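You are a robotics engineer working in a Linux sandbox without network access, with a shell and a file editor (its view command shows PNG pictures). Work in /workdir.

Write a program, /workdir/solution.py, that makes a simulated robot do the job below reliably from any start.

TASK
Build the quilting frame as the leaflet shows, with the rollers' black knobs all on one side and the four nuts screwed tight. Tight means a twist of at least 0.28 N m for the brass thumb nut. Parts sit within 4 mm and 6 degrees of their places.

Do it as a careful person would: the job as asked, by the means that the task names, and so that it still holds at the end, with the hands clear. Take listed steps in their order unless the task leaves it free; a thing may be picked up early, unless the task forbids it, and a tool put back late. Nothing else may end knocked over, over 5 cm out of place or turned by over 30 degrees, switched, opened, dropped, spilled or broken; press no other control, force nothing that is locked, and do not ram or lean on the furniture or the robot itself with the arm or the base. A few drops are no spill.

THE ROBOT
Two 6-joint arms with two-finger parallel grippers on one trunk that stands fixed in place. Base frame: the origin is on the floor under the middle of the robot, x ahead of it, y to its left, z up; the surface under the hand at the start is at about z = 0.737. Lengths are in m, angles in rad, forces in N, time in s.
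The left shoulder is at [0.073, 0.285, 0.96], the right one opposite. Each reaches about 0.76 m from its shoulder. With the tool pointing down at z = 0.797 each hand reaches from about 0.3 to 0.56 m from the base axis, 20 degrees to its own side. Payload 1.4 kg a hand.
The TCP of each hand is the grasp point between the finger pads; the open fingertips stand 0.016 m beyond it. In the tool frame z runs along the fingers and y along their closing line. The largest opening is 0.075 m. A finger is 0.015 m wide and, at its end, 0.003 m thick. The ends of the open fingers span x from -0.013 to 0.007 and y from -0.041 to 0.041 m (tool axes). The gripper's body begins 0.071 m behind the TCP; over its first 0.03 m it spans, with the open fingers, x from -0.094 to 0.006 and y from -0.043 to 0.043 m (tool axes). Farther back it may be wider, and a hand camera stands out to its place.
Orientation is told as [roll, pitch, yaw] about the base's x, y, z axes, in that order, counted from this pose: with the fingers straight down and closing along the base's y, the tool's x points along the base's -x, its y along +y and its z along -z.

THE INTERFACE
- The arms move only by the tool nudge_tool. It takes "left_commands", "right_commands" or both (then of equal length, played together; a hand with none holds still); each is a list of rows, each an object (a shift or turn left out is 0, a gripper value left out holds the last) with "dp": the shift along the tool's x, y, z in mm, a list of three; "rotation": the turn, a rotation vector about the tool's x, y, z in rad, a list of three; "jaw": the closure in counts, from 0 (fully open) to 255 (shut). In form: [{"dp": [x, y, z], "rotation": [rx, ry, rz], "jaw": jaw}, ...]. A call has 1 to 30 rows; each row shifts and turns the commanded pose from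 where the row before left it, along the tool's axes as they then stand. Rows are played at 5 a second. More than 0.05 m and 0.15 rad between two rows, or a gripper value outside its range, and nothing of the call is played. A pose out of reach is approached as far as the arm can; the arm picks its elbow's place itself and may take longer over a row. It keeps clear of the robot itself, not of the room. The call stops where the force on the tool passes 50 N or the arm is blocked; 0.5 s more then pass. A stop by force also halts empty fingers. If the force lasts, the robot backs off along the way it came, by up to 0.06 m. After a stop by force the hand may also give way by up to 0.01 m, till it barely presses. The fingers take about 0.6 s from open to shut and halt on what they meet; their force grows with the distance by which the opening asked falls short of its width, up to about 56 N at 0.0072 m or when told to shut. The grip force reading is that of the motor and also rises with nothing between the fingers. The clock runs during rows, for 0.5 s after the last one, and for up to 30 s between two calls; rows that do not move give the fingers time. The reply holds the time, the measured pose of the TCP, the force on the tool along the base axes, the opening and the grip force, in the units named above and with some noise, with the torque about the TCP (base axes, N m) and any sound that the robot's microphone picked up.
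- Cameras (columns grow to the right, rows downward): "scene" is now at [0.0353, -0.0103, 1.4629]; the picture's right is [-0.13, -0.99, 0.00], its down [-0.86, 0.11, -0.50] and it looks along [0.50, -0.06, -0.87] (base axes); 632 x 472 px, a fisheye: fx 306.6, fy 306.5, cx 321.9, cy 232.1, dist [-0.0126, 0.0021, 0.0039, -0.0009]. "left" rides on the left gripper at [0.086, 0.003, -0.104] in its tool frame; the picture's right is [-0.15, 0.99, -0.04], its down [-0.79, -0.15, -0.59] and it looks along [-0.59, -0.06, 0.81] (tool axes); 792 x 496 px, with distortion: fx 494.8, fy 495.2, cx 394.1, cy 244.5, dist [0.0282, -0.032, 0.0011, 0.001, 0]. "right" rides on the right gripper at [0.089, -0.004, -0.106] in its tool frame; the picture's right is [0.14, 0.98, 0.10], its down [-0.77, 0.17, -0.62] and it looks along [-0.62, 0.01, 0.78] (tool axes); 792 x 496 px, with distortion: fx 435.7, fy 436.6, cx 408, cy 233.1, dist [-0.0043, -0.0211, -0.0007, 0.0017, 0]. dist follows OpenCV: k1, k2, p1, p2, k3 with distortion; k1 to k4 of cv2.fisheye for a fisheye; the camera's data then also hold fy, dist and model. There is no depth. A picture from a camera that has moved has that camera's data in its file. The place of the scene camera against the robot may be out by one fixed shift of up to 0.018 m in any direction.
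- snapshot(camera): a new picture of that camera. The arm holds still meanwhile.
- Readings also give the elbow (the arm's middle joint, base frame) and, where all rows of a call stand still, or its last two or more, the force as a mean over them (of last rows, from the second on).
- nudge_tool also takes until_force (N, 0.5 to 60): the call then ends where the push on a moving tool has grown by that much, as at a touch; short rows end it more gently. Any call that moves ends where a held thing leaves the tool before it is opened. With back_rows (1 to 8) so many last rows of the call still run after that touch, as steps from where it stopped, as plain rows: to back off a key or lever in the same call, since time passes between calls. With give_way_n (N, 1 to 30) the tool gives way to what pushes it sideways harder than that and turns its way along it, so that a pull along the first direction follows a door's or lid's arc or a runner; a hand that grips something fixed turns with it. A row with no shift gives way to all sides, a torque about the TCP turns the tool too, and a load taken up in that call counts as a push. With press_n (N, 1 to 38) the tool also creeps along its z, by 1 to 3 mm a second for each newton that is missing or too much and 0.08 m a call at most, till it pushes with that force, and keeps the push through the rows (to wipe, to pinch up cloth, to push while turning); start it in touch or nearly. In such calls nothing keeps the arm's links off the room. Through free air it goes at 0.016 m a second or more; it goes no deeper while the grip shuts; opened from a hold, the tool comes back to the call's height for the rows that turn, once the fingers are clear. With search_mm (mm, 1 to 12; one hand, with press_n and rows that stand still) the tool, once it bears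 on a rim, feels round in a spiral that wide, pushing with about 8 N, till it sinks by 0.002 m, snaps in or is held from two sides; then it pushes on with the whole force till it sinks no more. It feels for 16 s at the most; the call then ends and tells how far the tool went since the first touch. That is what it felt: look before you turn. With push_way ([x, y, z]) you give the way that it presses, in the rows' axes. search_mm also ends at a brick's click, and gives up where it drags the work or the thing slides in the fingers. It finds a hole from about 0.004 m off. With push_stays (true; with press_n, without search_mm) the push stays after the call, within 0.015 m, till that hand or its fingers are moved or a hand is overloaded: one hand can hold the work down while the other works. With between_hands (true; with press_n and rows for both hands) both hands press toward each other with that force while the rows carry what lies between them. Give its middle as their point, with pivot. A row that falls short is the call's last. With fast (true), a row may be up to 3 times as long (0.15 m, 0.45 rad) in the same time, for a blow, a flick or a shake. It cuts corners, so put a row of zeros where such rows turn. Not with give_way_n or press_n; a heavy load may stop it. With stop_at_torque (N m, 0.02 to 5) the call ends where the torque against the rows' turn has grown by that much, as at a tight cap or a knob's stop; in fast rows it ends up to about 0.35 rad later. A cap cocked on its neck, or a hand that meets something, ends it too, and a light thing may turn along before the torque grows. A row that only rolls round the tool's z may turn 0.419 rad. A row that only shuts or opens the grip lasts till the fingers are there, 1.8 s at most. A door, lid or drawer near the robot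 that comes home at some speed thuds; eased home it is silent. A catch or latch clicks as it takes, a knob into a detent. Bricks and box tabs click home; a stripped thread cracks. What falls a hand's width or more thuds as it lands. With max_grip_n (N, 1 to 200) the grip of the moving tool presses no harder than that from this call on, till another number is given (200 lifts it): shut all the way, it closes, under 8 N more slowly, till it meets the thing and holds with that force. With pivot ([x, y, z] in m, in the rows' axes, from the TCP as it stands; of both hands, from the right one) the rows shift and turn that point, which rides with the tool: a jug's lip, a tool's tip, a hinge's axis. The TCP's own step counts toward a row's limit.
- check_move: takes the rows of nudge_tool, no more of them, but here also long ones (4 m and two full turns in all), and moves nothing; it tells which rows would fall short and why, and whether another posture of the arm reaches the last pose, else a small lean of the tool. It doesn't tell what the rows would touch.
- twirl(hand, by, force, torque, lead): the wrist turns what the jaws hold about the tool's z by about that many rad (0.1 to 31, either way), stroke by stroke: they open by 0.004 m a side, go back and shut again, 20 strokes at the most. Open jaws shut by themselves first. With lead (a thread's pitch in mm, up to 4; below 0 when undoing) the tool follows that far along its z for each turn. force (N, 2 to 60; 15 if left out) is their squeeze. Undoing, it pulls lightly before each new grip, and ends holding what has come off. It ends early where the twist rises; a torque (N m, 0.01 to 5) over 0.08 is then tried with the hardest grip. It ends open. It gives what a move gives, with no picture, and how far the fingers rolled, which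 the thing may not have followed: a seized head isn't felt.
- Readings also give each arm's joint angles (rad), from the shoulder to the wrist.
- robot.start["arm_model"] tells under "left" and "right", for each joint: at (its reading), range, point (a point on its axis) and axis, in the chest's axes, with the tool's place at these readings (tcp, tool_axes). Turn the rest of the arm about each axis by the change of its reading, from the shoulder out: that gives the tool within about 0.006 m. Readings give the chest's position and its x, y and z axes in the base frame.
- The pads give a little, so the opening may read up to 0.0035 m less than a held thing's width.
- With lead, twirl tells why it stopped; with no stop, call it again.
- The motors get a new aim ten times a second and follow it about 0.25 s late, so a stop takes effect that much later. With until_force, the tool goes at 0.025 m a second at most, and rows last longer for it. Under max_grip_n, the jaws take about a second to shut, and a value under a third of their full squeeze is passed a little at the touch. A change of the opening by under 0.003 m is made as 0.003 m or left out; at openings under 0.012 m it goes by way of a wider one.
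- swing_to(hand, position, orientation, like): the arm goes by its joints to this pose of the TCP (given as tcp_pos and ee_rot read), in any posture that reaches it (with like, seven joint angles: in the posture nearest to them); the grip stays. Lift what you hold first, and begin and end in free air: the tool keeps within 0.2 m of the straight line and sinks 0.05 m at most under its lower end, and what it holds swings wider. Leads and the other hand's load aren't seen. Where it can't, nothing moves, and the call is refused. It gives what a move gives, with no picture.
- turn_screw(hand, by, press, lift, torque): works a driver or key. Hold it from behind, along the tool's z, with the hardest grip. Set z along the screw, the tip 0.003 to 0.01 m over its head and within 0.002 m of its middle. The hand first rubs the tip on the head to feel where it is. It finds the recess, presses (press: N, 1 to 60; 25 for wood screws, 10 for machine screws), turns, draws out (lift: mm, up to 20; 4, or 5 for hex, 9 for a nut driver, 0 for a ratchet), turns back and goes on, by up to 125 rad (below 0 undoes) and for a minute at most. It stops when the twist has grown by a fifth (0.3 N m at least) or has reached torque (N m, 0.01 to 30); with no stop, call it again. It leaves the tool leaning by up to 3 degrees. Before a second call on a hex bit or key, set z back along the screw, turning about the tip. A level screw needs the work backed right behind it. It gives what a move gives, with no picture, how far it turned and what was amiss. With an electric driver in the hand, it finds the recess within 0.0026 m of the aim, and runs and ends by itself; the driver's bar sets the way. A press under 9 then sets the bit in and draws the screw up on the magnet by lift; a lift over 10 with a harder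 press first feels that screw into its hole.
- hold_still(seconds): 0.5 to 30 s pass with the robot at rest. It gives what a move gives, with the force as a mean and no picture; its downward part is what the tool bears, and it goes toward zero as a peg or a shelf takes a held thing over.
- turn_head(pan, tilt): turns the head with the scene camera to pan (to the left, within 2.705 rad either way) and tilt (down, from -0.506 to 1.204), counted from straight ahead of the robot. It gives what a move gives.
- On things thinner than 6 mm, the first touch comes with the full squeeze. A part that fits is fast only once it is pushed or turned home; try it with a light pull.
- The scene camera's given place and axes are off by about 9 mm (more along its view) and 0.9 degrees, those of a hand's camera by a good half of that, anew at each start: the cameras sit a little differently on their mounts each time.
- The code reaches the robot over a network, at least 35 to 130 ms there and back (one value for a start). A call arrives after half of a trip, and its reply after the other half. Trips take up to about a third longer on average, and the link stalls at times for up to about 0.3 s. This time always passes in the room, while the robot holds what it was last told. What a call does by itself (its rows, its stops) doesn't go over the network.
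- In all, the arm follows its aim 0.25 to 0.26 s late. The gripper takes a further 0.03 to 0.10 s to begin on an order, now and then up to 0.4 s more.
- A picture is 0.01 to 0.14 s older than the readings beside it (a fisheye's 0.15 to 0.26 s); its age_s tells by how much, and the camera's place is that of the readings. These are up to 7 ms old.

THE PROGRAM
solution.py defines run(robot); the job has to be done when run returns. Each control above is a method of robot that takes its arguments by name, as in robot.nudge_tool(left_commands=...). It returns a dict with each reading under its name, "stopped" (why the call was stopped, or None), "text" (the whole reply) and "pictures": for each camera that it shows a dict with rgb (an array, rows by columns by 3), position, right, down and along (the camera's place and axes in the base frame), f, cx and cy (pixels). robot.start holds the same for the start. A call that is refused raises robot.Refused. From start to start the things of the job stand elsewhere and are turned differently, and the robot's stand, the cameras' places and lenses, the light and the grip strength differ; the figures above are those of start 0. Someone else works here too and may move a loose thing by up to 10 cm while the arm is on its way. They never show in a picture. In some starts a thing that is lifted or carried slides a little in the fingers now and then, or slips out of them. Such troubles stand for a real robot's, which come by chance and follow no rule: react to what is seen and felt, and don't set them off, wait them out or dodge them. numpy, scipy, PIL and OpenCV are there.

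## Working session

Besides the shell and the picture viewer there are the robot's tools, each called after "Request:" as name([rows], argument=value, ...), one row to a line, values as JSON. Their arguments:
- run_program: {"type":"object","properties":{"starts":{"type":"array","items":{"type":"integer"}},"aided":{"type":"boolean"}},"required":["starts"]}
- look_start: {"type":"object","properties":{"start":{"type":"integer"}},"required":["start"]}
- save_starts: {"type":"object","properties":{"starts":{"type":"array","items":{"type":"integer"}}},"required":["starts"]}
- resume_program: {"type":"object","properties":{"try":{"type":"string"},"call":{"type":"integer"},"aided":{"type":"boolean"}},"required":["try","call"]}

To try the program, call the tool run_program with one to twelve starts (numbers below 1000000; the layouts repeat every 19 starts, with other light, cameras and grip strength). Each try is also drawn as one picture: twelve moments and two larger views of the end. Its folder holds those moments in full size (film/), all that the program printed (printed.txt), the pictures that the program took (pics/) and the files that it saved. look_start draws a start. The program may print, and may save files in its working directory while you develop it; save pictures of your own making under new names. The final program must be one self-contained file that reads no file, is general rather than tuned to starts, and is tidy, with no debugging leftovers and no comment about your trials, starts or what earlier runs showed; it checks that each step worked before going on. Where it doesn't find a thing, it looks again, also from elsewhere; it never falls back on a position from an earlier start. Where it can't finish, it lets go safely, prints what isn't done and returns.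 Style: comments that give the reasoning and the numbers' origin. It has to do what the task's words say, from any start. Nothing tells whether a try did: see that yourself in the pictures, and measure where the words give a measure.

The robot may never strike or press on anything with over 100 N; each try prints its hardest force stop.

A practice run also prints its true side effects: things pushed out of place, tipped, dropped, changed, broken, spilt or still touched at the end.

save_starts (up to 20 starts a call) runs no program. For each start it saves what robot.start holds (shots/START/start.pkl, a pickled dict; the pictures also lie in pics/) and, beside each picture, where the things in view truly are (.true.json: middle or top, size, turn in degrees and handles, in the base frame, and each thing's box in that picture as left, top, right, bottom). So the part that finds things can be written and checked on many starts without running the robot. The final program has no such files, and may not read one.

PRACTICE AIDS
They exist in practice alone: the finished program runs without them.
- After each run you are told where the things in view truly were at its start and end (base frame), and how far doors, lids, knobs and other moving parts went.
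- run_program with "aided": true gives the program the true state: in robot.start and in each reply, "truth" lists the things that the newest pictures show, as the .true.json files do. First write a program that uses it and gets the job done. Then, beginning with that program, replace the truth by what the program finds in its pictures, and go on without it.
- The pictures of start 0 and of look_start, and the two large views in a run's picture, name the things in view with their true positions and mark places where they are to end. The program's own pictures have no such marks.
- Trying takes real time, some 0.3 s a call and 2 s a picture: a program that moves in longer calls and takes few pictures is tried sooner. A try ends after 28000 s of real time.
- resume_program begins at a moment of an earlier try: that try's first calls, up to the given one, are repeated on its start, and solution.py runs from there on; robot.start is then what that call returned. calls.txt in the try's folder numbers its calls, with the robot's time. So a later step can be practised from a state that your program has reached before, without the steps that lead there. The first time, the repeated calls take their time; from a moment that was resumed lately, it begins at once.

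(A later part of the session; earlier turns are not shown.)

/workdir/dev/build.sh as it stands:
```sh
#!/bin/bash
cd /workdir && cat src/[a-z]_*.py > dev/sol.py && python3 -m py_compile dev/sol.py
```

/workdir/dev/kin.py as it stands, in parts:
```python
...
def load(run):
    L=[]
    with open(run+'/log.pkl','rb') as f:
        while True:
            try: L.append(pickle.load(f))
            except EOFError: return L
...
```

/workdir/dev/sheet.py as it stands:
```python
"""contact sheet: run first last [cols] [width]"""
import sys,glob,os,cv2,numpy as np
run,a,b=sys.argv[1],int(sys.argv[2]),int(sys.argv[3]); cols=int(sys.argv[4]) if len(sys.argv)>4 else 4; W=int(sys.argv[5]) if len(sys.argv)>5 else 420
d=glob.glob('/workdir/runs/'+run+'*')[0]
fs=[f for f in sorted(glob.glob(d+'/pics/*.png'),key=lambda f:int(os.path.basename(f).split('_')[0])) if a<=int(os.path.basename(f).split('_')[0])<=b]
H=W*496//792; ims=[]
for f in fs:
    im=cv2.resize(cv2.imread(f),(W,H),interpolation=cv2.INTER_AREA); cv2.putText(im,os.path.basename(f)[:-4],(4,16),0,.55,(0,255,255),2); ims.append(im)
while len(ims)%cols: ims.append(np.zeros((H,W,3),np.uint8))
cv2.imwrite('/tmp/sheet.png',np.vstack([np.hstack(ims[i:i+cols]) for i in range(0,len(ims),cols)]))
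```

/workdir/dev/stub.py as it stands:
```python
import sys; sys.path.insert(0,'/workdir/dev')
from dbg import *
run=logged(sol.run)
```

View /tmp/sheet.png

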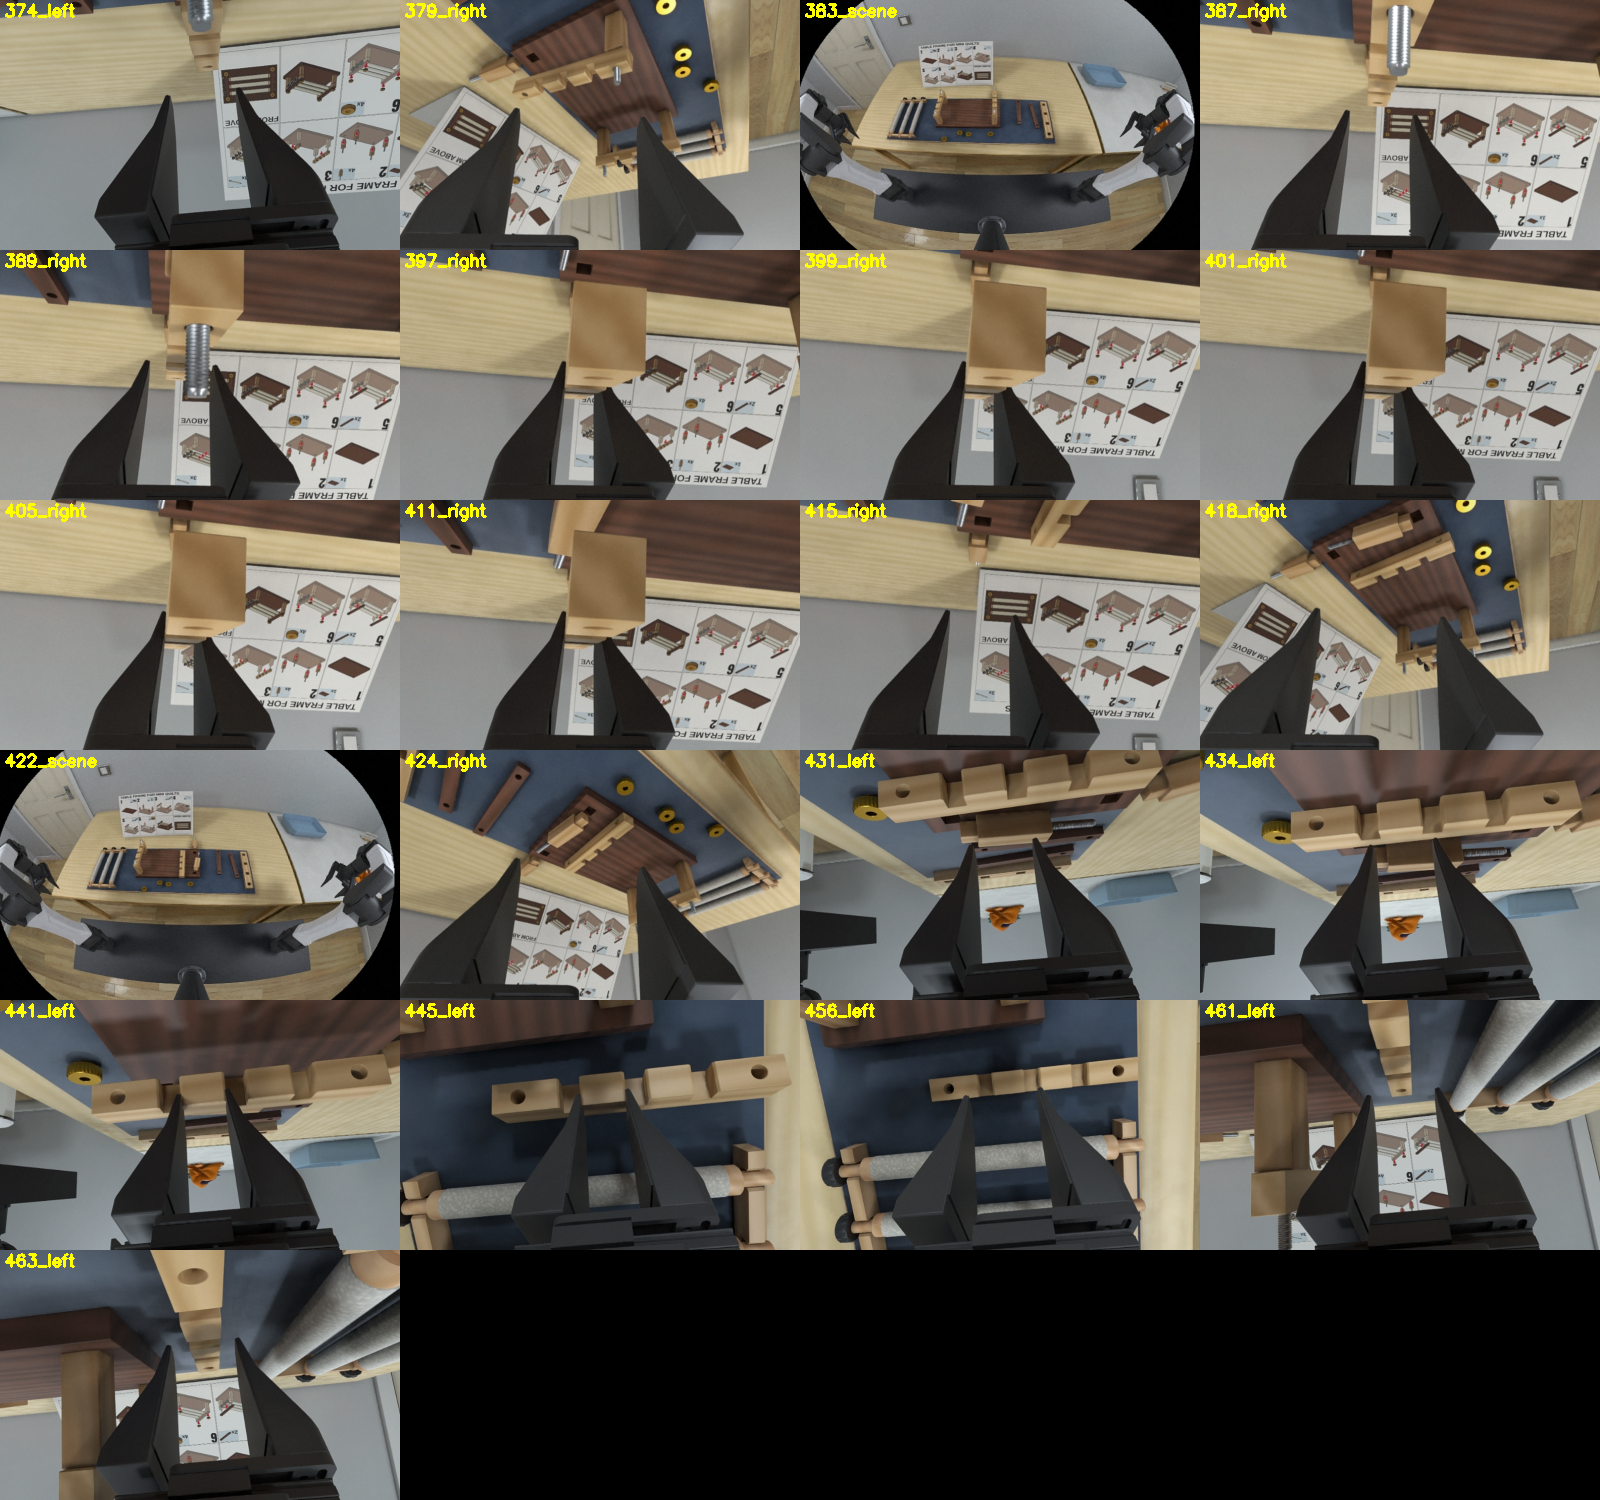

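```bash
cd /workdir && python3 dev/sheet.py 042_start395 238 374 5 330
```

```text
(no output)
```

View /tmp/sheet.png

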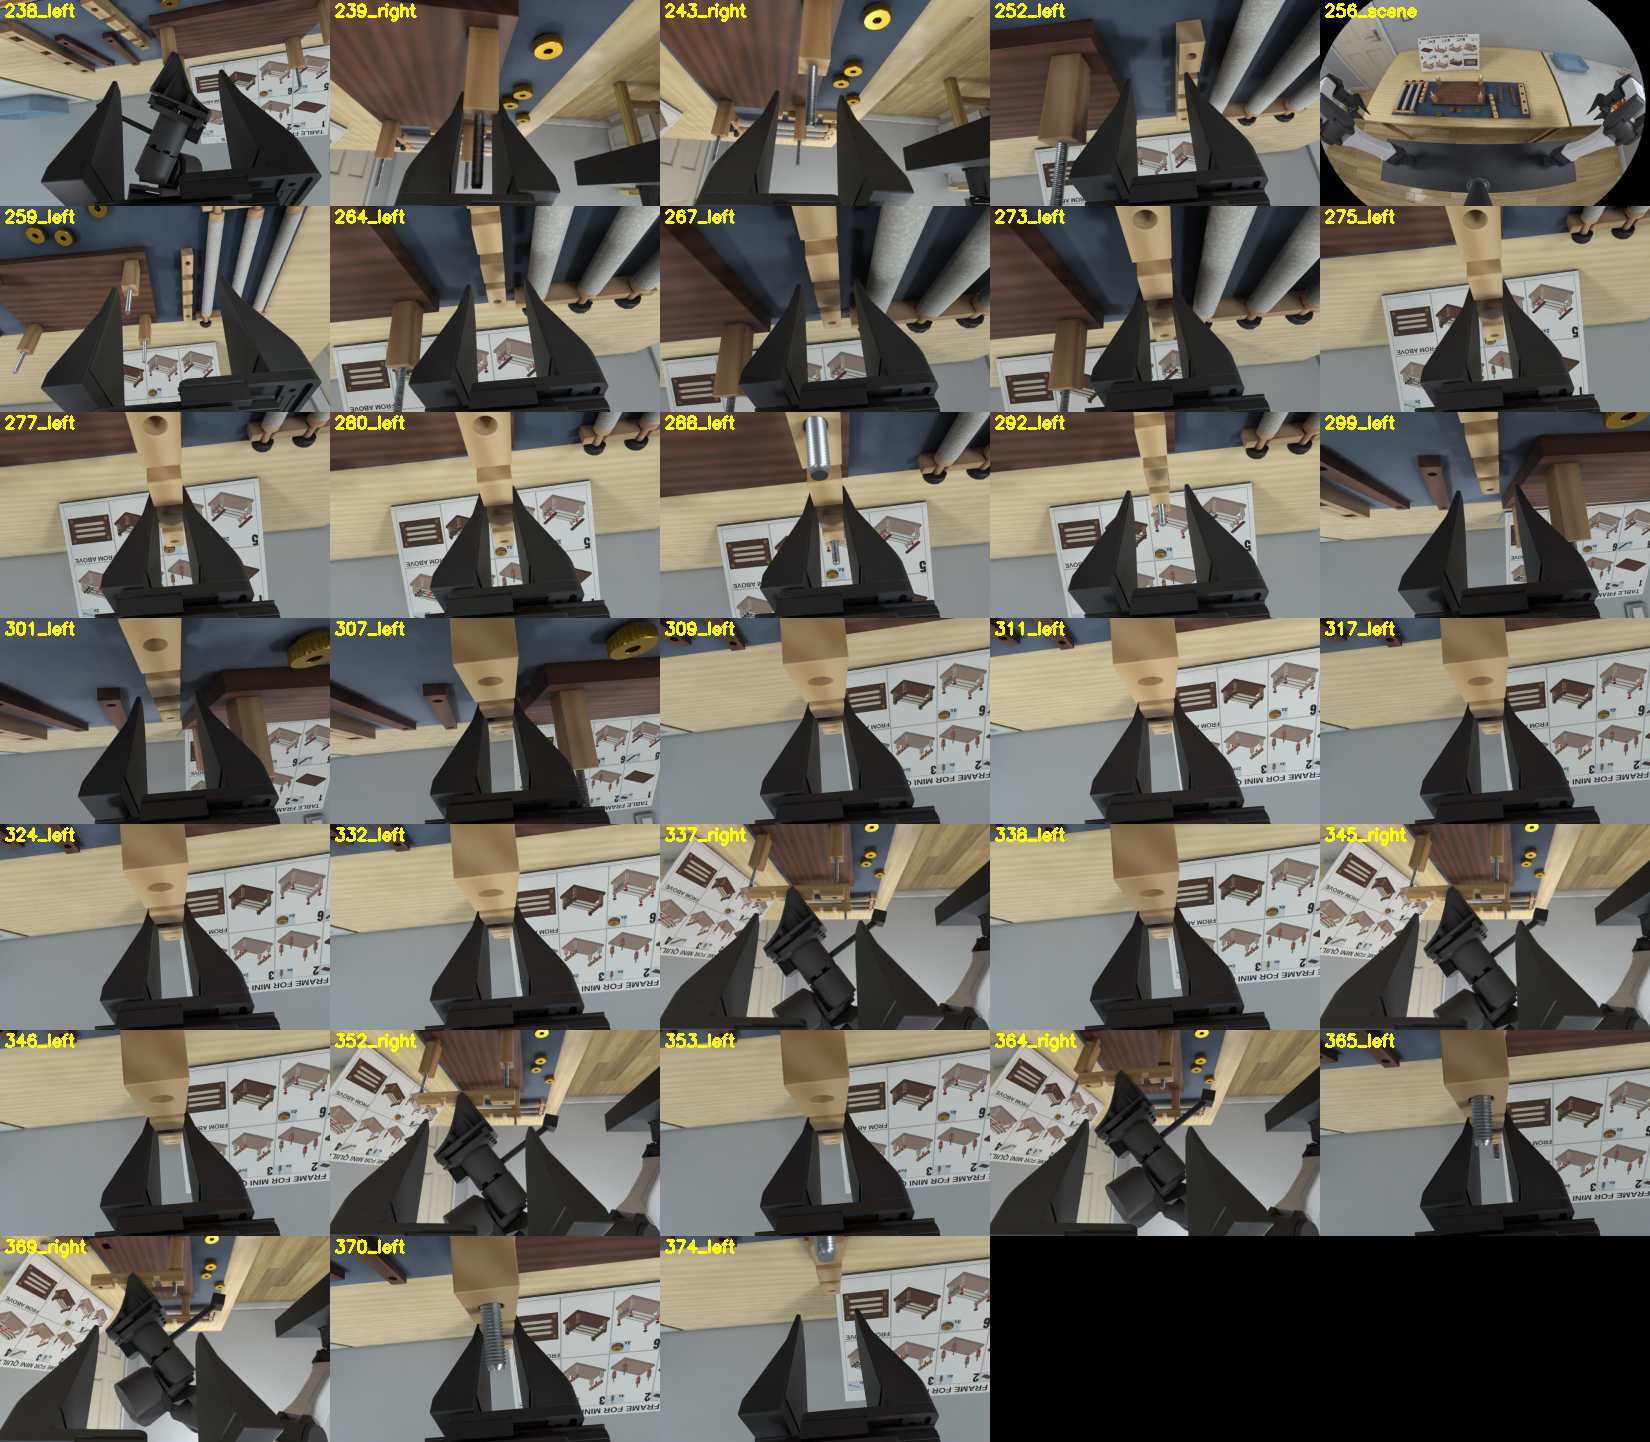

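```bash
cd /workdir && python3 - <<'EOF'
import cv2,numpy as np
d='runs/042_start395/pics/'
ims=[]
for n in ['337_right','345_right','352_right','364_right','369_right']:
    im=cv2.imread(d+n+'.png')[0:220,150:560]; im=cv2.resize(im,None,fx=2,fy=2,interpolation=cv2.INTER_CUBIC); cv2.putText(im,n,(4,20),0,.7,(0,255,255),2); ims.append(im)
im=cv2.imread(d+'365_left.png')[130:350,200:610]; ims.append(cv2.resize(im,None,fx=2,fy=2,interpolation=cv2.INTER_CUBIC))
cv2.imwrite('/tmp/a.png',np.vstack([np.hstack(ims[i:i+2]) for i in (0,2,4)]))
EOF
sed -n 285,335p runs/042_start395/calls.txt | tr '\n' ';'
```

```text
285 575.5 s nudge_tool;286 576.7 s nudge_tool;287 577.9 s nudge_tool;288 579.0 s nudge_tool;289 580.4 s nudge_tool;290 586.3 s nudge_tool;291 586.4 s snapshot;292 594.2 s nudge_tool;293 595.0 s nudge_tool;294 596.1 s nudge_tool;295 597.5 s nudge_tool;296 597.7 s snapshot;297 599.4 s snapshot;298 600.5 s nudge_tool;299 601.6 s nudge_tool;300 602.6 s nudge_tool;301 603.7 s nudge_tool;302 604.7 s nudge_tool;303 604.8 s snapshot;304 606.8 s snapshot;305 607.9 s nudge_tool;306 608.9 s nudge_tool;307 610.0 s nudge_tool;308 611.0 s nudge_tool;309 612.0 s nudge_tool;310 612.1 s snapshot;311 614.0 s snapshot;312 615.2 s nudge_tool;313 616.2 s nudge_tool;314 617.2 s nudge_tool;315 618.2 s nudge_tool;316 619.2 s nudge_tool;317 620.5 s nudge_tool;318 621.7 s nudge_tool;319 623.1 s nudge_tool;320 624.5 s nudge_tool;321 626.0 s nudge_tool;322 626.1 s snapshot;323 628.8 s snapshot;324 635.0 s nudge_tool;325 636.0 s nudge_tool;326 636.1 s snapshot;327 637.7 s snapshot;328 639.1 s nudge_tool;329 641.0 s nudge_tool;330 642.8 s nudge_tool;331 642.9 s snapshot;332 651.4 s nudge_tool;333 653.3 s nudge_tool;334 654.1 s swing_to;335 657.2 s nudge_tool;
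```

View /tmp/a.png

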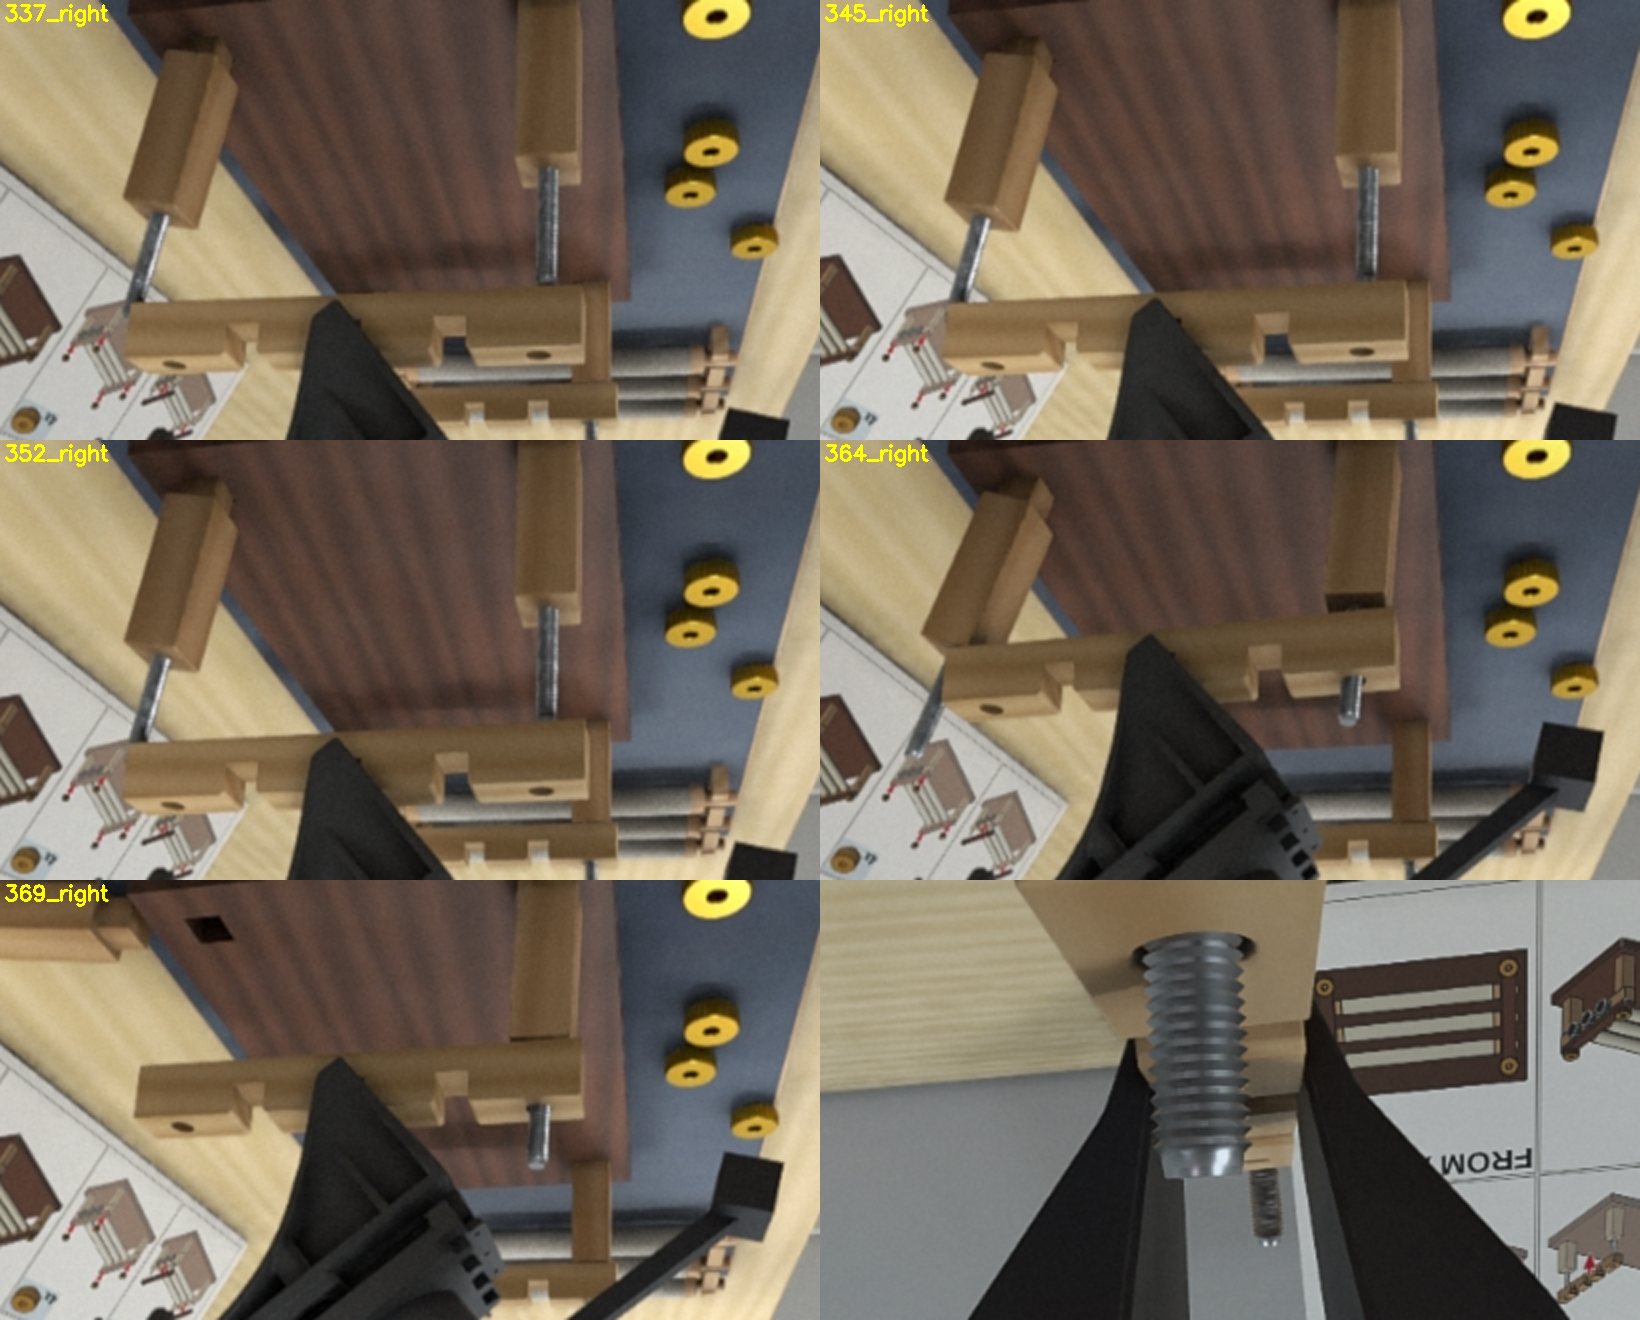

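```bash
cd /workdir && python3 - <<'EOF'
import cv2,numpy as np
d='runs/042_start395/pics/'
ims=[]
for n in ['259_left','299_left','301_left','307_left','309_left','317_left','324_left','332_left']:
    im=cv2.imread(d+n+'.png'); cv2.putText(im,n,(4,20),0,.7,(0,255,255),2); ims.append(im[:400])
cv2.imwrite('/tmp/a.png',np.vstack([np.hstack(ims[i:i+2]) for i in (0,2,4,6)]))
EOF
sed -n 250,292p runs/042_start395/calls.txt | tr '\n' ';'; cat runs/042_start395/pics/309_left.json | tr -d ' \n'; echo; for n in 307 309 311 317 324 332 338; do python3 -c "
import json;j=json.load(open('runs/042_start395/pics/${n}_left.json'));print($n,j.get('position'))"; done
```

```text
250 518.5 s nudge_tool;251 519.5 s nudge_tool;252 521.5 s nudge_tool;253 521.6 s snapshot;254 527.7 s nudge_tool;255 528.5 s swing_to;256 529.9 s nudge_tool;257 537.0 s nudge_tool;258 539.2 s nudge_tool;259 539.4 s snapshot;260 543.5 s nudge_tool;261 543.6 s snapshot;262 545.1 s nudge_tool;263 546.3 s nudge_tool;264 548.5 s nudge_tool;265 549.9 s nudge_tool;266 551.9 s nudge_tool;267 552.0 s snapshot;268 555.8 s nudge_tool;269 555.9 s snapshot;270 558.3 s nudge_tool;271 558.4 s snapshot;272 560.4 s nudge_tool;273 561.5 s nudge_tool;274 562.5 s nudge_tool;275 563.8 s nudge_tool;276 565.0 s nudge_tool;277 565.1 s snapshot;278 567.2 s nudge_tool;279 568.4 s nudge_tool;280 569.6 s nudge_tool;281 571.0 s nudge_tool;282 572.2 s nudge_tool;283 572.3 s snapshot;284 574.3 s nudge_tool;285 575.5 s nudge_tool;286 576.7 s nudge_tool;287 577.9 s nudge_tool;288 579.0 s nudge_tool;289 580.4 s nudge_tool;290 586.3 s nudge_tool;291 586.4 s snapshot;292 594.2 s nudge_tool;{"position":[0.4034,0.0035,0.9361],"right":[0.0964,0.9886,0.1157],"down":[0.2693,-0.1378,0.9532],"along":[0.9583,-0.0607,-0.2795],"f":503.2,"cx":398.1,"cy":254.3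,"fy":504.1,"dist":[0.0098,-0.0016,-0.0004,-0.0013,0],"model":"radial","age_s":0.017}
307 [0.3083, -0.0844, 0.8199]
309 [0.4034, 0.0035, 0.9361]
311 [0.4048, 0.0052, 0.9341]
317 [0.4079, 0.0039, 0.9326]
324 [0.409, 0.0053, 0.9338]
332 [0.4111, 0.0066, 0.9282]
338 [0.4154, 0.0045, 0.9282]
```

View /tmp/a.png

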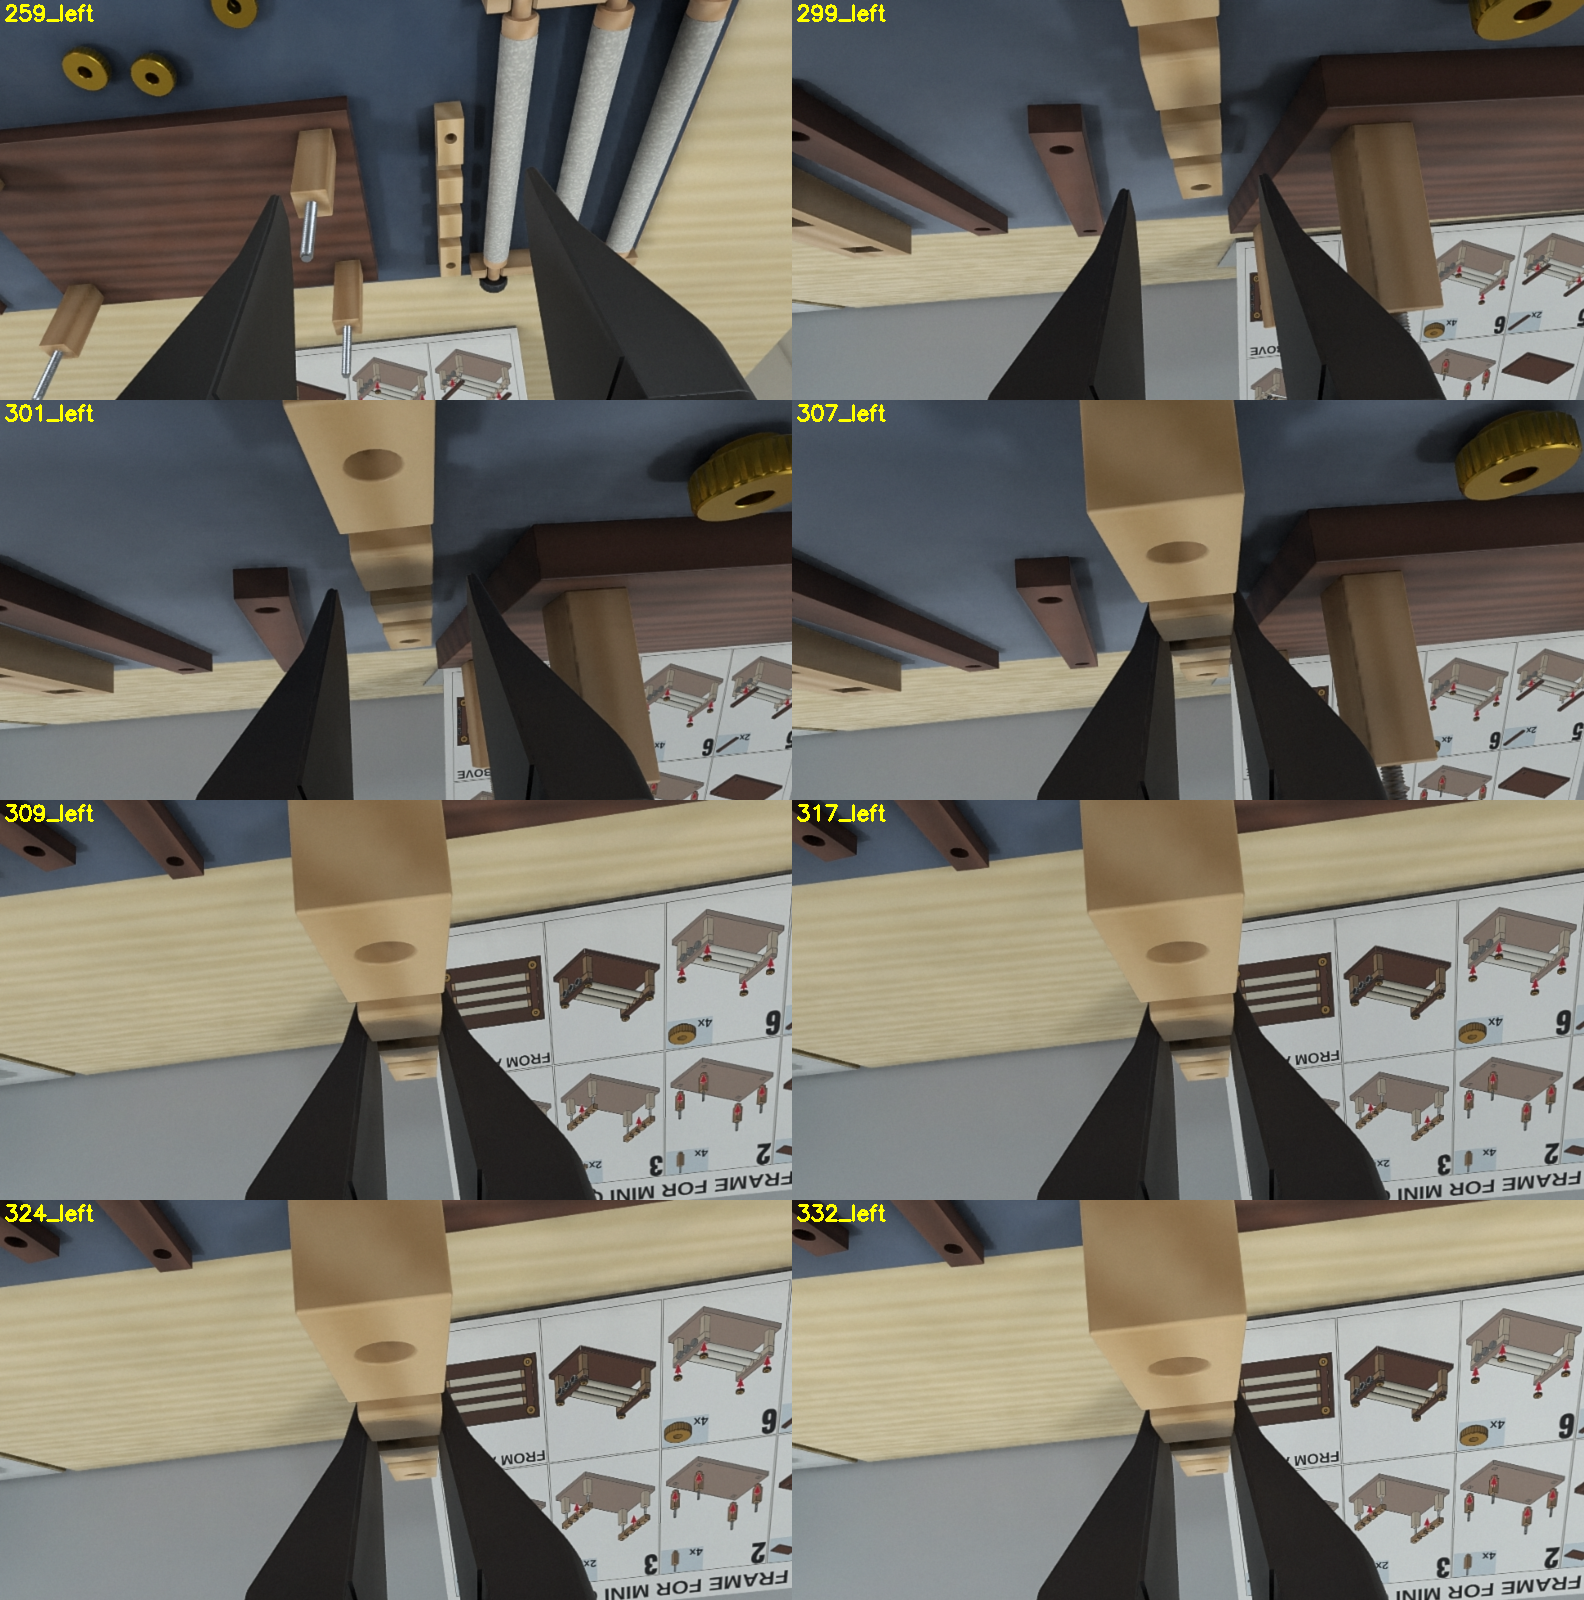

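```bash
cd /workdir && dev/build.sh && cp dev/stub.py solution.py && cat dev/dbg.py | head -120
```

```text
"""Development hooks: logging, overlays, checkpoints. Not part of the final program."""
import sys, os, pickle, time, glob
os.environ.setdefault('OPENBLAS_NUM_THREADS','1')
sys.path.insert(0,'/workdir/dev')
import sol
from sol import *
np.set_printoptions(precision=1,suppress=True,linewidth=170)
NAMES={'frame leg':'leg','notched rail':'rail','quilt roller':'roller','keeper bar':'keeper','brass thumb nut':'nut','frame base':'base','project board':'board'}
class Rec:
    def __init__(s,robot,n0=0):
        s.robot=robot; s.start=robot.start; s.Refused=robot.Refused; s.n=n0; s.truth=robot.start.get('truth')
        s.f=open('log.pkl','wb'); s.put('start',{},robot.start)
    def put(s,n,k,r):
        r=dict(r); r['pictures']={c:{a:b for a,b in p.items() if a!='rgb'} for c,p in r.get('pictures',{}).items()}
        pickle.dump((n,k,r),s.f); s.f.flush()
    def __getattr__(s,n):
        if n.startswith('__'): raise AttributeError(n)
        def f(**k):
            try: r=getattr(s.robot,n)(**k)
            except s.Refused as e: print('   REFUSED',n,e); raise
            s.n+=1; s.put(n,k,r); s.truth=r.get('truth',s.truth)
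            ex=[l for l in r['text'].split('\n') if not l.startswith(('t:','left_','right_','chest','head pan','taken','left joints allow','right joints allow'))]
            if ex or r['stopped']: print('   #%d %s:'%(s.n,n),r['stopped'],'|'.join(ex)[:400])
            return r
        return f
def overlay(w,pic,sc=1):
    scn=w.scenery(pic)
    E=Edges(pic,scn,[b for b in scn if b.kind not in ('arm','robot')])
    im=cv2.resize(pic.rgb[...,::-1].astype(np.uint8),None,fx=sc,fy=sc,interpolation=cv2.INTER_CUBIC)
    if len(E.pixels):
        o,wt=E.candidates(pic,4); _,bel=nearest_edges(o,wt,0*o[:,0],1.2)
        for p,b in zip(E.pixels,bel): cv2.circle(im,tuple((((p+.5)*sc-.5)*16).round().astype(int)),14,(0,255,0) if b>.4 else (0,0,255),-1,cv2.LINE_AA,4)
    return im[::-1,::-1].copy() if pic.arm else im
def dump(obj,link,f):
    r=link.robot; link.robot=None; b=getattr(obj[0],'builder',None)
    if b: keep=b.finder.newest,b.planner.memo; b.finder.newest,b.planner.memo=(None,None),{}
    try: pickle.dump(obj,open(f,'wb'))
    finally:
        link.robot=r
        if b: b.finder.newest,b.planner.memo=keep
_absorb=World.absorb
SAVE=[True]
def absorb(w,pic,*a,**k):
    n=getattr(w.link.robot,'n',0); name=pic.arm.name if pic.arm else 'scene'; t=time.process_time()
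    if SAVE[0]:
        os.makedirs('dbg',exist_ok=True); rgb,tn,bl=pic.rgb,pic.tones,pic.blurs
        pic.rgb=cv2.imencode('.jpg',rgb.astype(np.uint8),[1,98,cv2.IMWRITE_JPEG_SAMPLING_FACTOR,0x111111])[1]; pic.tones=None; pic.blurs={}
        dump((w,pic,a,k),w.link,'dbg/%04d.pkl'%n); pic.rgb,pic.tones,pic.blurs=rgb,tn,bl
    before={b:b.relative for b in w.known()}; h=pic.pose.copy()
    _absorb(w,pic,*a,**k)
    d=difference(pic.pose,h); s=''
    for b in w.known():
        if b.seen>6:
            e=difference(b.relative,before[b]); big=norm(e[:3])>.001 or norm(e[3:])>.017
            if big or b.match<.65 or isinstance(b.parent,Arm): s+=' %s%d:%.2f/%d'%(b.kind[:3],w.bodies.index(b),b.match,b.seen)+('%s%s'%(e[:3]*1000,e[3:]/DEG) if big else '')
    T=getattr(w.link.robot,'truth',None)
    if T and pic.arm and pic.arm.held: s+=' '+held_error(w,pic.arm.held,T)
    print('  look #%d %s cam %.1fmm %.2fdeg s=%.4f f=%.2f (%.1fs)'%(n,name,norm(d[:3])*1000,norm(d[3:])/DEG,w.scale,pic.arm.fingers.match if pic.arm else 0,time.process_time()-t),s)
    if SAVE[0]: cv2.imwrite('dbg/%04d.jpg'%n,overlay(w,pic),[1,88])
World.absorb=absorb
def loadlook(run,n):
    w,pic,a,k=pickle.load(open(rundir(run)+'/dbg/%04d.pkl'%n,'rb'))
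    pic.rgb=cv2.imdecode(pic.rgb,1).astype(np.float32); pic.tones=tones_of(pic.rgb); SAVE[0]=False
    for b in w.bodies: b.solids=SHAPES.get(b.kind,b.solids); b.__dict__.setdefault('marks',(0,0,0))
    for x in w.arms:
        x.fingers.__dict__.setdefault('marks',(0,0,0))
        if not hasattr(x,'leads'): x.leads,x.leads_P=LEADS.ravel(),np.diag(LEADS_SPREAD.ravel()**2)
    return w,pic,a,k
def from_truth(w,things):
    """rough start values from the truth, for experiments"""
    g={}
    for t in things: g.setdefault(NAMES[t['name']],[]).append(t)
    w.scale=g['roller'][0]['size'][0]/.302; yaw=g['roller'][0]['yaw']*DEG
    r=np.mean([t['centre'] for t in g['roller']],0); l=np.mean([t['centre'] for t in g['leg']],0); c=(r*395+l*338)/733; c[2]=g['nut'][0]['foot_top_z'][0]
    w.put(w.board,None,flat(c,yaw),spread(3,2,0,.7))
    w.put(w.base,w.board,w.on(w.board,flat([.035,0,.02])),spread(1,0,0,.5))
    for k in ('leg','rail','roller','keeper','nut'):
        for b,t in zip([b for b in w.bodies if b.kind==k],g[k]):
            p=np.array(t['centre'])
            if k=='leg': p[2]=c[2]+20*w.mm
            if k=='roller': p=p-turn(EZ*t['yaw']*DEG)[:,0]*4.5*w.mm
            w.put(b,w.board,flat(p,t['yaw']*DEG),spread(2,.5,0,1*(k!='nut')))
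def compare(w,truth):
    out=[]
    for t in truth:
        k=NAMES[t['name']]; off={'leg':51,'base':-10,'board':7}.get(k,0)
        ds=[apply(b.pose,[0,0,off*w.mm])-t['centre'] for b in w.known(k)]
        if ds: out.append('%s%s'%(k[:3],min(ds,key=norm)*1000))
    print('  vs truth',*out)
def resume(robot,run,n):
    w,pic,a,k=loadlook(run,n); w.link.robot=Rec(robot,n); w.absorb(pic,*a,**k); SAVE[0]=True
    return w,w.link.robot
OFF={'leg':[0,0,50.8],'base':[0,0,-10],'roller':[4.7,0,0]}
def held_error(w,h,T):
    def err(b):
        c=apply(b.pose,np.array(OFF.get(b.kind,[0,0,0]))*w.mm); ts=[t for t in T if NAMES.get(t['name'])==b.kind]
        if not ts: return None,None
        t=min(ts,key=lambda t:norm(c-t['centre'])); return (c-t['centre'])*1000,t
    e,t=err(h)
    if t is None: return ''
    refs=sorted([b for b in w.known()[1:] if b is not h],key=lambda b:norm(b.pose[:3,3]-h.pose[:3,3]))[:5]
    r=[x for x in (err(b)[0] for b in refs) if x is not None and norm(x)<15]
    return 'ERR%s tilt %s/%.1f'%(e-(np.mean(r[:3],0) if r else 0),t['tilt'],np.arccos(min(1,abs(h.pose[2,2])))/DEG)
def start(robot):
    b=Builder(Rec(robot)); b.world.builder=b; return b
def again(robot,run,n):
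    w,r=resume(robot,run,n); return w.builder
def rundir(run):
    return glob.glob('/workdir/runs/'+(run if isinstance(run,str) else '%03d_*'%run))[0]
def readlog(run):
    f=open(rundir(run)+'/log.pkl','rb'); L=[]
    while True:
        try: L.append(pickle.load(f))
        except EOFError: return L
def truth_at(run,n=None):
    """latest known truth of each thing (by clustering over the replies up to n)"""
    T=[]
    for _,_,r in readlog(run)[:n]:
        for t in r.get('truth') or []:
            if t['name'] in NAMES: T=[u for u in T if u['name']!=t['name'] or norm(np.subtract(u['centre'],t['centre']))>.015]+[t]
```

Request:
run_program(starts=[395,400], aided=true)

```text
start 395: the program ran to its end; ended at 2240 s after 1168 calls; force stops 0; side effects: none; picture: runs/043_start395/film.png
truly, at the start (base frame, m): frame leg middle [0.398, -0.257, 0.814], turned 89.0 degrees; frame leg middle [0.465, -0.258, 0.814], turned 180.0 degrees; frame leg middle [0.532, -0.26, 0.814], turned 92.0 degrees; frame leg middle [0.599, -0.261, 0.814], turned 89.0 degrees; notched rail middle [0.469, 0.352, 0.757], turned -2.0 degrees; notched rail middle [0.433, -0.079, 0.757], turned 8.0 degrees; quilt roller middle [0.514, 0.498, 0.763], turned -1.0 degrees; quilt roller middle [0.513, 0.441, 0.763], turned -1.0 degrees; quilt roller middle [0.511, 0.383, 0.763], turned -1.0 degrees; keeper bar middle [0.552, -0.128, 0.752], turned 178.0 degrees; keeper bar middle [0.528, -0.2, 0.752], turned -174.0 degrees; brass thumb nut middle [0.369, 0.214, 0.753], turned 158.0 degrees; brass thumb nut middle [0.407, 0.147, 0.753], turned 132.0 degrees; brass thumb nut middle [0.398, 0.106, 0.753], turned -30.0 degrees; brass thumb nut middle [0.4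, 0.009, 0.753], turned -21.0 degrees; project board middle [0.506, 0.119, 0.753], turned -91.0 degrees
truly, at the end (base frame, m): frame leg middle [0.641, 0.255, 0.814], turned 177.0 degrees; frame leg middle [0.497, 0.263, 0.814], turned -93.0 degrees; frame leg middle [0.627, 0.002, 0.814], turned -3.0 degrees; frame leg middle [0.484, 0.01, 0.814], turned 177.0 degrees; notched rail middle [0.555, 0.006, 0.844], turned -3.0 degrees; notched rail middle [0.569, 0.259, 0.844], turned -4.0 degrees; quilt roller middle [0.521, 0.13, 0.848], turned -93.0 degrees; quilt roller middle [0.561, 0.127, 0.848], turned -93.0 degrees; quilt roller middle [0.601, 0.125, 0.848], turned -93.0 degrees; keeper bar middle [0.574, 0.28, 0.858], turned 159.0 degrees; keeper bar middle [0.572, 0.278, 0.871], turned 162.0 degrees; brass thumb nut middle [0.37, 0.215, 0.753], turned 158.0 degrees; brass thumb nut middle [0.409, 0.147, 0.753], turned 132.0 degrees; brass thumb nut middle [0.4, 0.106, 0.753], turned -30.0 degrees; brass thumb nut middle [0.402, 0.009, 0.753], turned -21.0 degrees
Trying again, as the left arm stopped: stopped in row 6 (left hand): the held thing left the tool; the command
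Trying again, as the left arm stopped: stopped in row 6 (left hand): the held thing left the tool; the command
Trying again, as the left arm stopped: stopped in row 7 (left hand): the held thing left the tool; the command
Trying again, as the left arm stopped: stopped in row 7 (left hand): the held thing left the tool; the command
Trying again, as a keeper does not go in.
Trying again, as a keeper does not go in.
Trying again, as a keeper does not go in.
Trying again, as a keeper does not go in.
Trying again, as a keeper does not go in.
Trying again, as a keeper does not go in.
Giving up, as a keeper does not go in.
Not done: keeper in place, keeper in place, nut in place, nut in place, nut in place, nut in place.
real 4904 s, cpu 489 s

start 400: the program ran to its end; ended at 2658 s after 1449 calls; force stops 0; side effects: none; picture: runs/043_start400/film.png
truly, at the start (base frame, m): frame leg middle [0.441, -0.342, 0.809], turned -87.0 degrees; frame leg middle [0.509, -0.341, 0.809], turned 91.0 degrees; frame leg middle [0.578, -0.34, 0.809], turned 91.0 degrees; frame leg middle [0.646, -0.339, 0.809], turned 91.0 degrees; notched rail middle [0.477, 0.266, 0.752], turned 170.0 degrees; notched rail middle [0.722, -0.29, 0.742], turned 90.0 degrees; quilt roller middle [0.534, 0.434, 0.757], turned 1.0 degrees; quilt roller middle [0.534, 0.375, 0.757], turned 1.0 degrees; quilt roller middle [0.535, 0.316, 0.757], turned 1.0 degrees; keeper bar middle [0.448, -0.197, 0.746], turned 174.0 degrees; keeper bar middle [0.496, -0.295, 0.746], turned 176.0 degrees; brass thumb nut middle [0.422, 0.128, 0.747], turned 94.0 degrees; brass thumb nut middle [0.402, 0.09, 0.747], turned -103.0 degrees; brass thumb nut middle [0.428, -0.026, 0.747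], turned -177.0 degrees; brass thumb nut middle [0.401, -0.063, 0.747], turned -74.0 degrees; project board middle [0.539, 0.046, 0.747], turned -89.0 degrees
truly, at the end (base frame, m): frame leg middle [0.494, 0.175, 0.809], turned -2.0 degrees; frame leg middle [0.642, -0.083, 0.809], turned 178.0 degrees; frame leg middle [0.495, -0.084, 0.809], turned 88.0 degrees; frame leg middle [0.64, 0.176, 0.809], turned 178.0 degrees; notched rail middle [0.568, 0.175, 0.84], turned -180.0 degrees; notched rail middle [0.57, -0.083, 0.84], turned 180.0 degrees; quilt roller middle [0.528, 0.041, 0.844], turned -90.0 degrees; quilt roller middle [0.569, 0.041, 0.844], turned -90.0 degrees; quilt roller middle [0.61, 0.042, 0.844], turned -90.0 degrees; keeper bar middle [0.568, 0.176, 0.857], turned -180.0 degrees; keeper bar middle [0.57, -0.083, 0.857], turned 180.0 degrees; brass thumb nut middle [0.64, 0.176, 0.87], turned -74.0 degrees; brass thumb nut middle [0.494, 0.175, 0.87], turned 114.0 degrees; brass thumb nut middle [0.642, -0.083, 0.87], turned 44.0 degrees; brass thumb nut middle [0.495, -0.084, 0.87], turned 38.0 degrees
Trying again, as the hand does not get to a nut.
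Trying again, as the left arm stopped: stopped in row 6 (left hand): the held thing left the tool; the command
The frame is built and its four nuts are tight.
real 4376 s, cpu 300 s
```

```bash
cd /workdir && cp dev/final_v2.py solution.py && ls runs/043_start395 && grep -nE "TAKE|Trying|Giving|SCREW|#[0-9]+ nudge" runs/043_start395/log.txt | cut -c1-220
```

```text
calls.txt
dbg
film
film.png
log.pkl
log.txt
pics
printed.txt
solution.py
40:TAKE early 1.6645237171304355 left 15.000000000213843 0.019139035505249192
53:TAKE leg 0 left True 60.00000057656086 0.02290429930383056
71:TAKE leg 1 right True 45.000008935214694 0.0230270008370443
91:TAKE leg 2 right True 67.50000970367006 0.02302614752985584
109:TAKE leg 3 right True 30.00003027217837 0.022971907122214162
127:TAKE rail 4 left True 15.000000000213843 0.019135166731697222
135:Trying again, as a rail is no longer where it was.
153:TAKE rail 4 left True 30.00000000009925 0.019134072267302217
176:TAKE rail 5 left False 5.0000005228741 0.02745538817763582
189:TAKE rail 5 right True 37.50000000007468 0.019116800916402398
224:TAKE roller 6 left True 15.000000000213843 0.023037926003206703
227:   #358 nudge_tool: stopped in row 6 (left hand): the held thing left the tool; the commanded pose is now the measured one stopped in row 6 (left hand): the held thing left the tool; the commanded pose is now the mea
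228:Trying again, as the left arm stopped: stopped in row 6 (left hand): the held thing left the tool; the commanded pose is now the measured one.
233:TAKE roller 6 left True 15.000000000213843 0.02303557187789221
236:   #380 nudge_tool: stopped in row 6 (left hand): the held thing left the tool; the commanded pose is now the measured one stopped in row 6 (left hand): the held thing left the tool; the commanded pose is now the mea
237:Trying again, as the left arm stopped: stopped in row 6 (left hand): the held thing left the tool; the commanded pose is now the measured one.
242:TAKE roller 6 left True 15.000000000213843 0.023034591568609243
256:TAKE roller 7 left True 15.000000000213843 0.02303291219523663
260:   #432 nudge_tool: stopped in row 7 (left hand): the held thing left the tool; the commanded pose is now the measured one stopped in row 7 (left hand): the held thing left the tool; the commanded pose is now the mea
261:Trying again, as the left arm stopped: stopped in row 7 (left hand): the held thing left the tool; the commanded pose is now the measured one.
275:TAKE roller 7 left True 15.00023018202277 0.02303056116237415
289:TAKE roller 8 left True 15.000000000213843 0.02302857663949612
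304:TAKE keeper 9 right False 52.50000000004397 0.019113809535490134
315:TAKE keeper 9 left True 22.500000000138336 0.019113007112203796
320:   #550 nudge_tool: stopped in row 7 (left hand): the held thing left the tool; the commanded pose is now the measured one stopped in row 7 (left hand): the held thing left the tool; the commanded pose is now the mea
321:Trying again, as the left arm stopped: stopped in row 7 (left hand): the held thing left the tool; the commanded pose is now the measured one.
383:TAKE keeper 9 right False 52.50000000004396 0.019117858551894875
451:TAKE keeper 9 left True 22.503079434007443 0.019117854214436816
476:Trying again, as a keeper does not go in.
527:Trying again, as a keeper does not go in.
592:Trying again, as a keeper does not go in.
655:Trying again, as a keeper does not go in.
712:Trying again, as a keeper does not go in.
742:Trying again, as a keeper does not go in.
774:Giving up, as a keeper does not go in.
```

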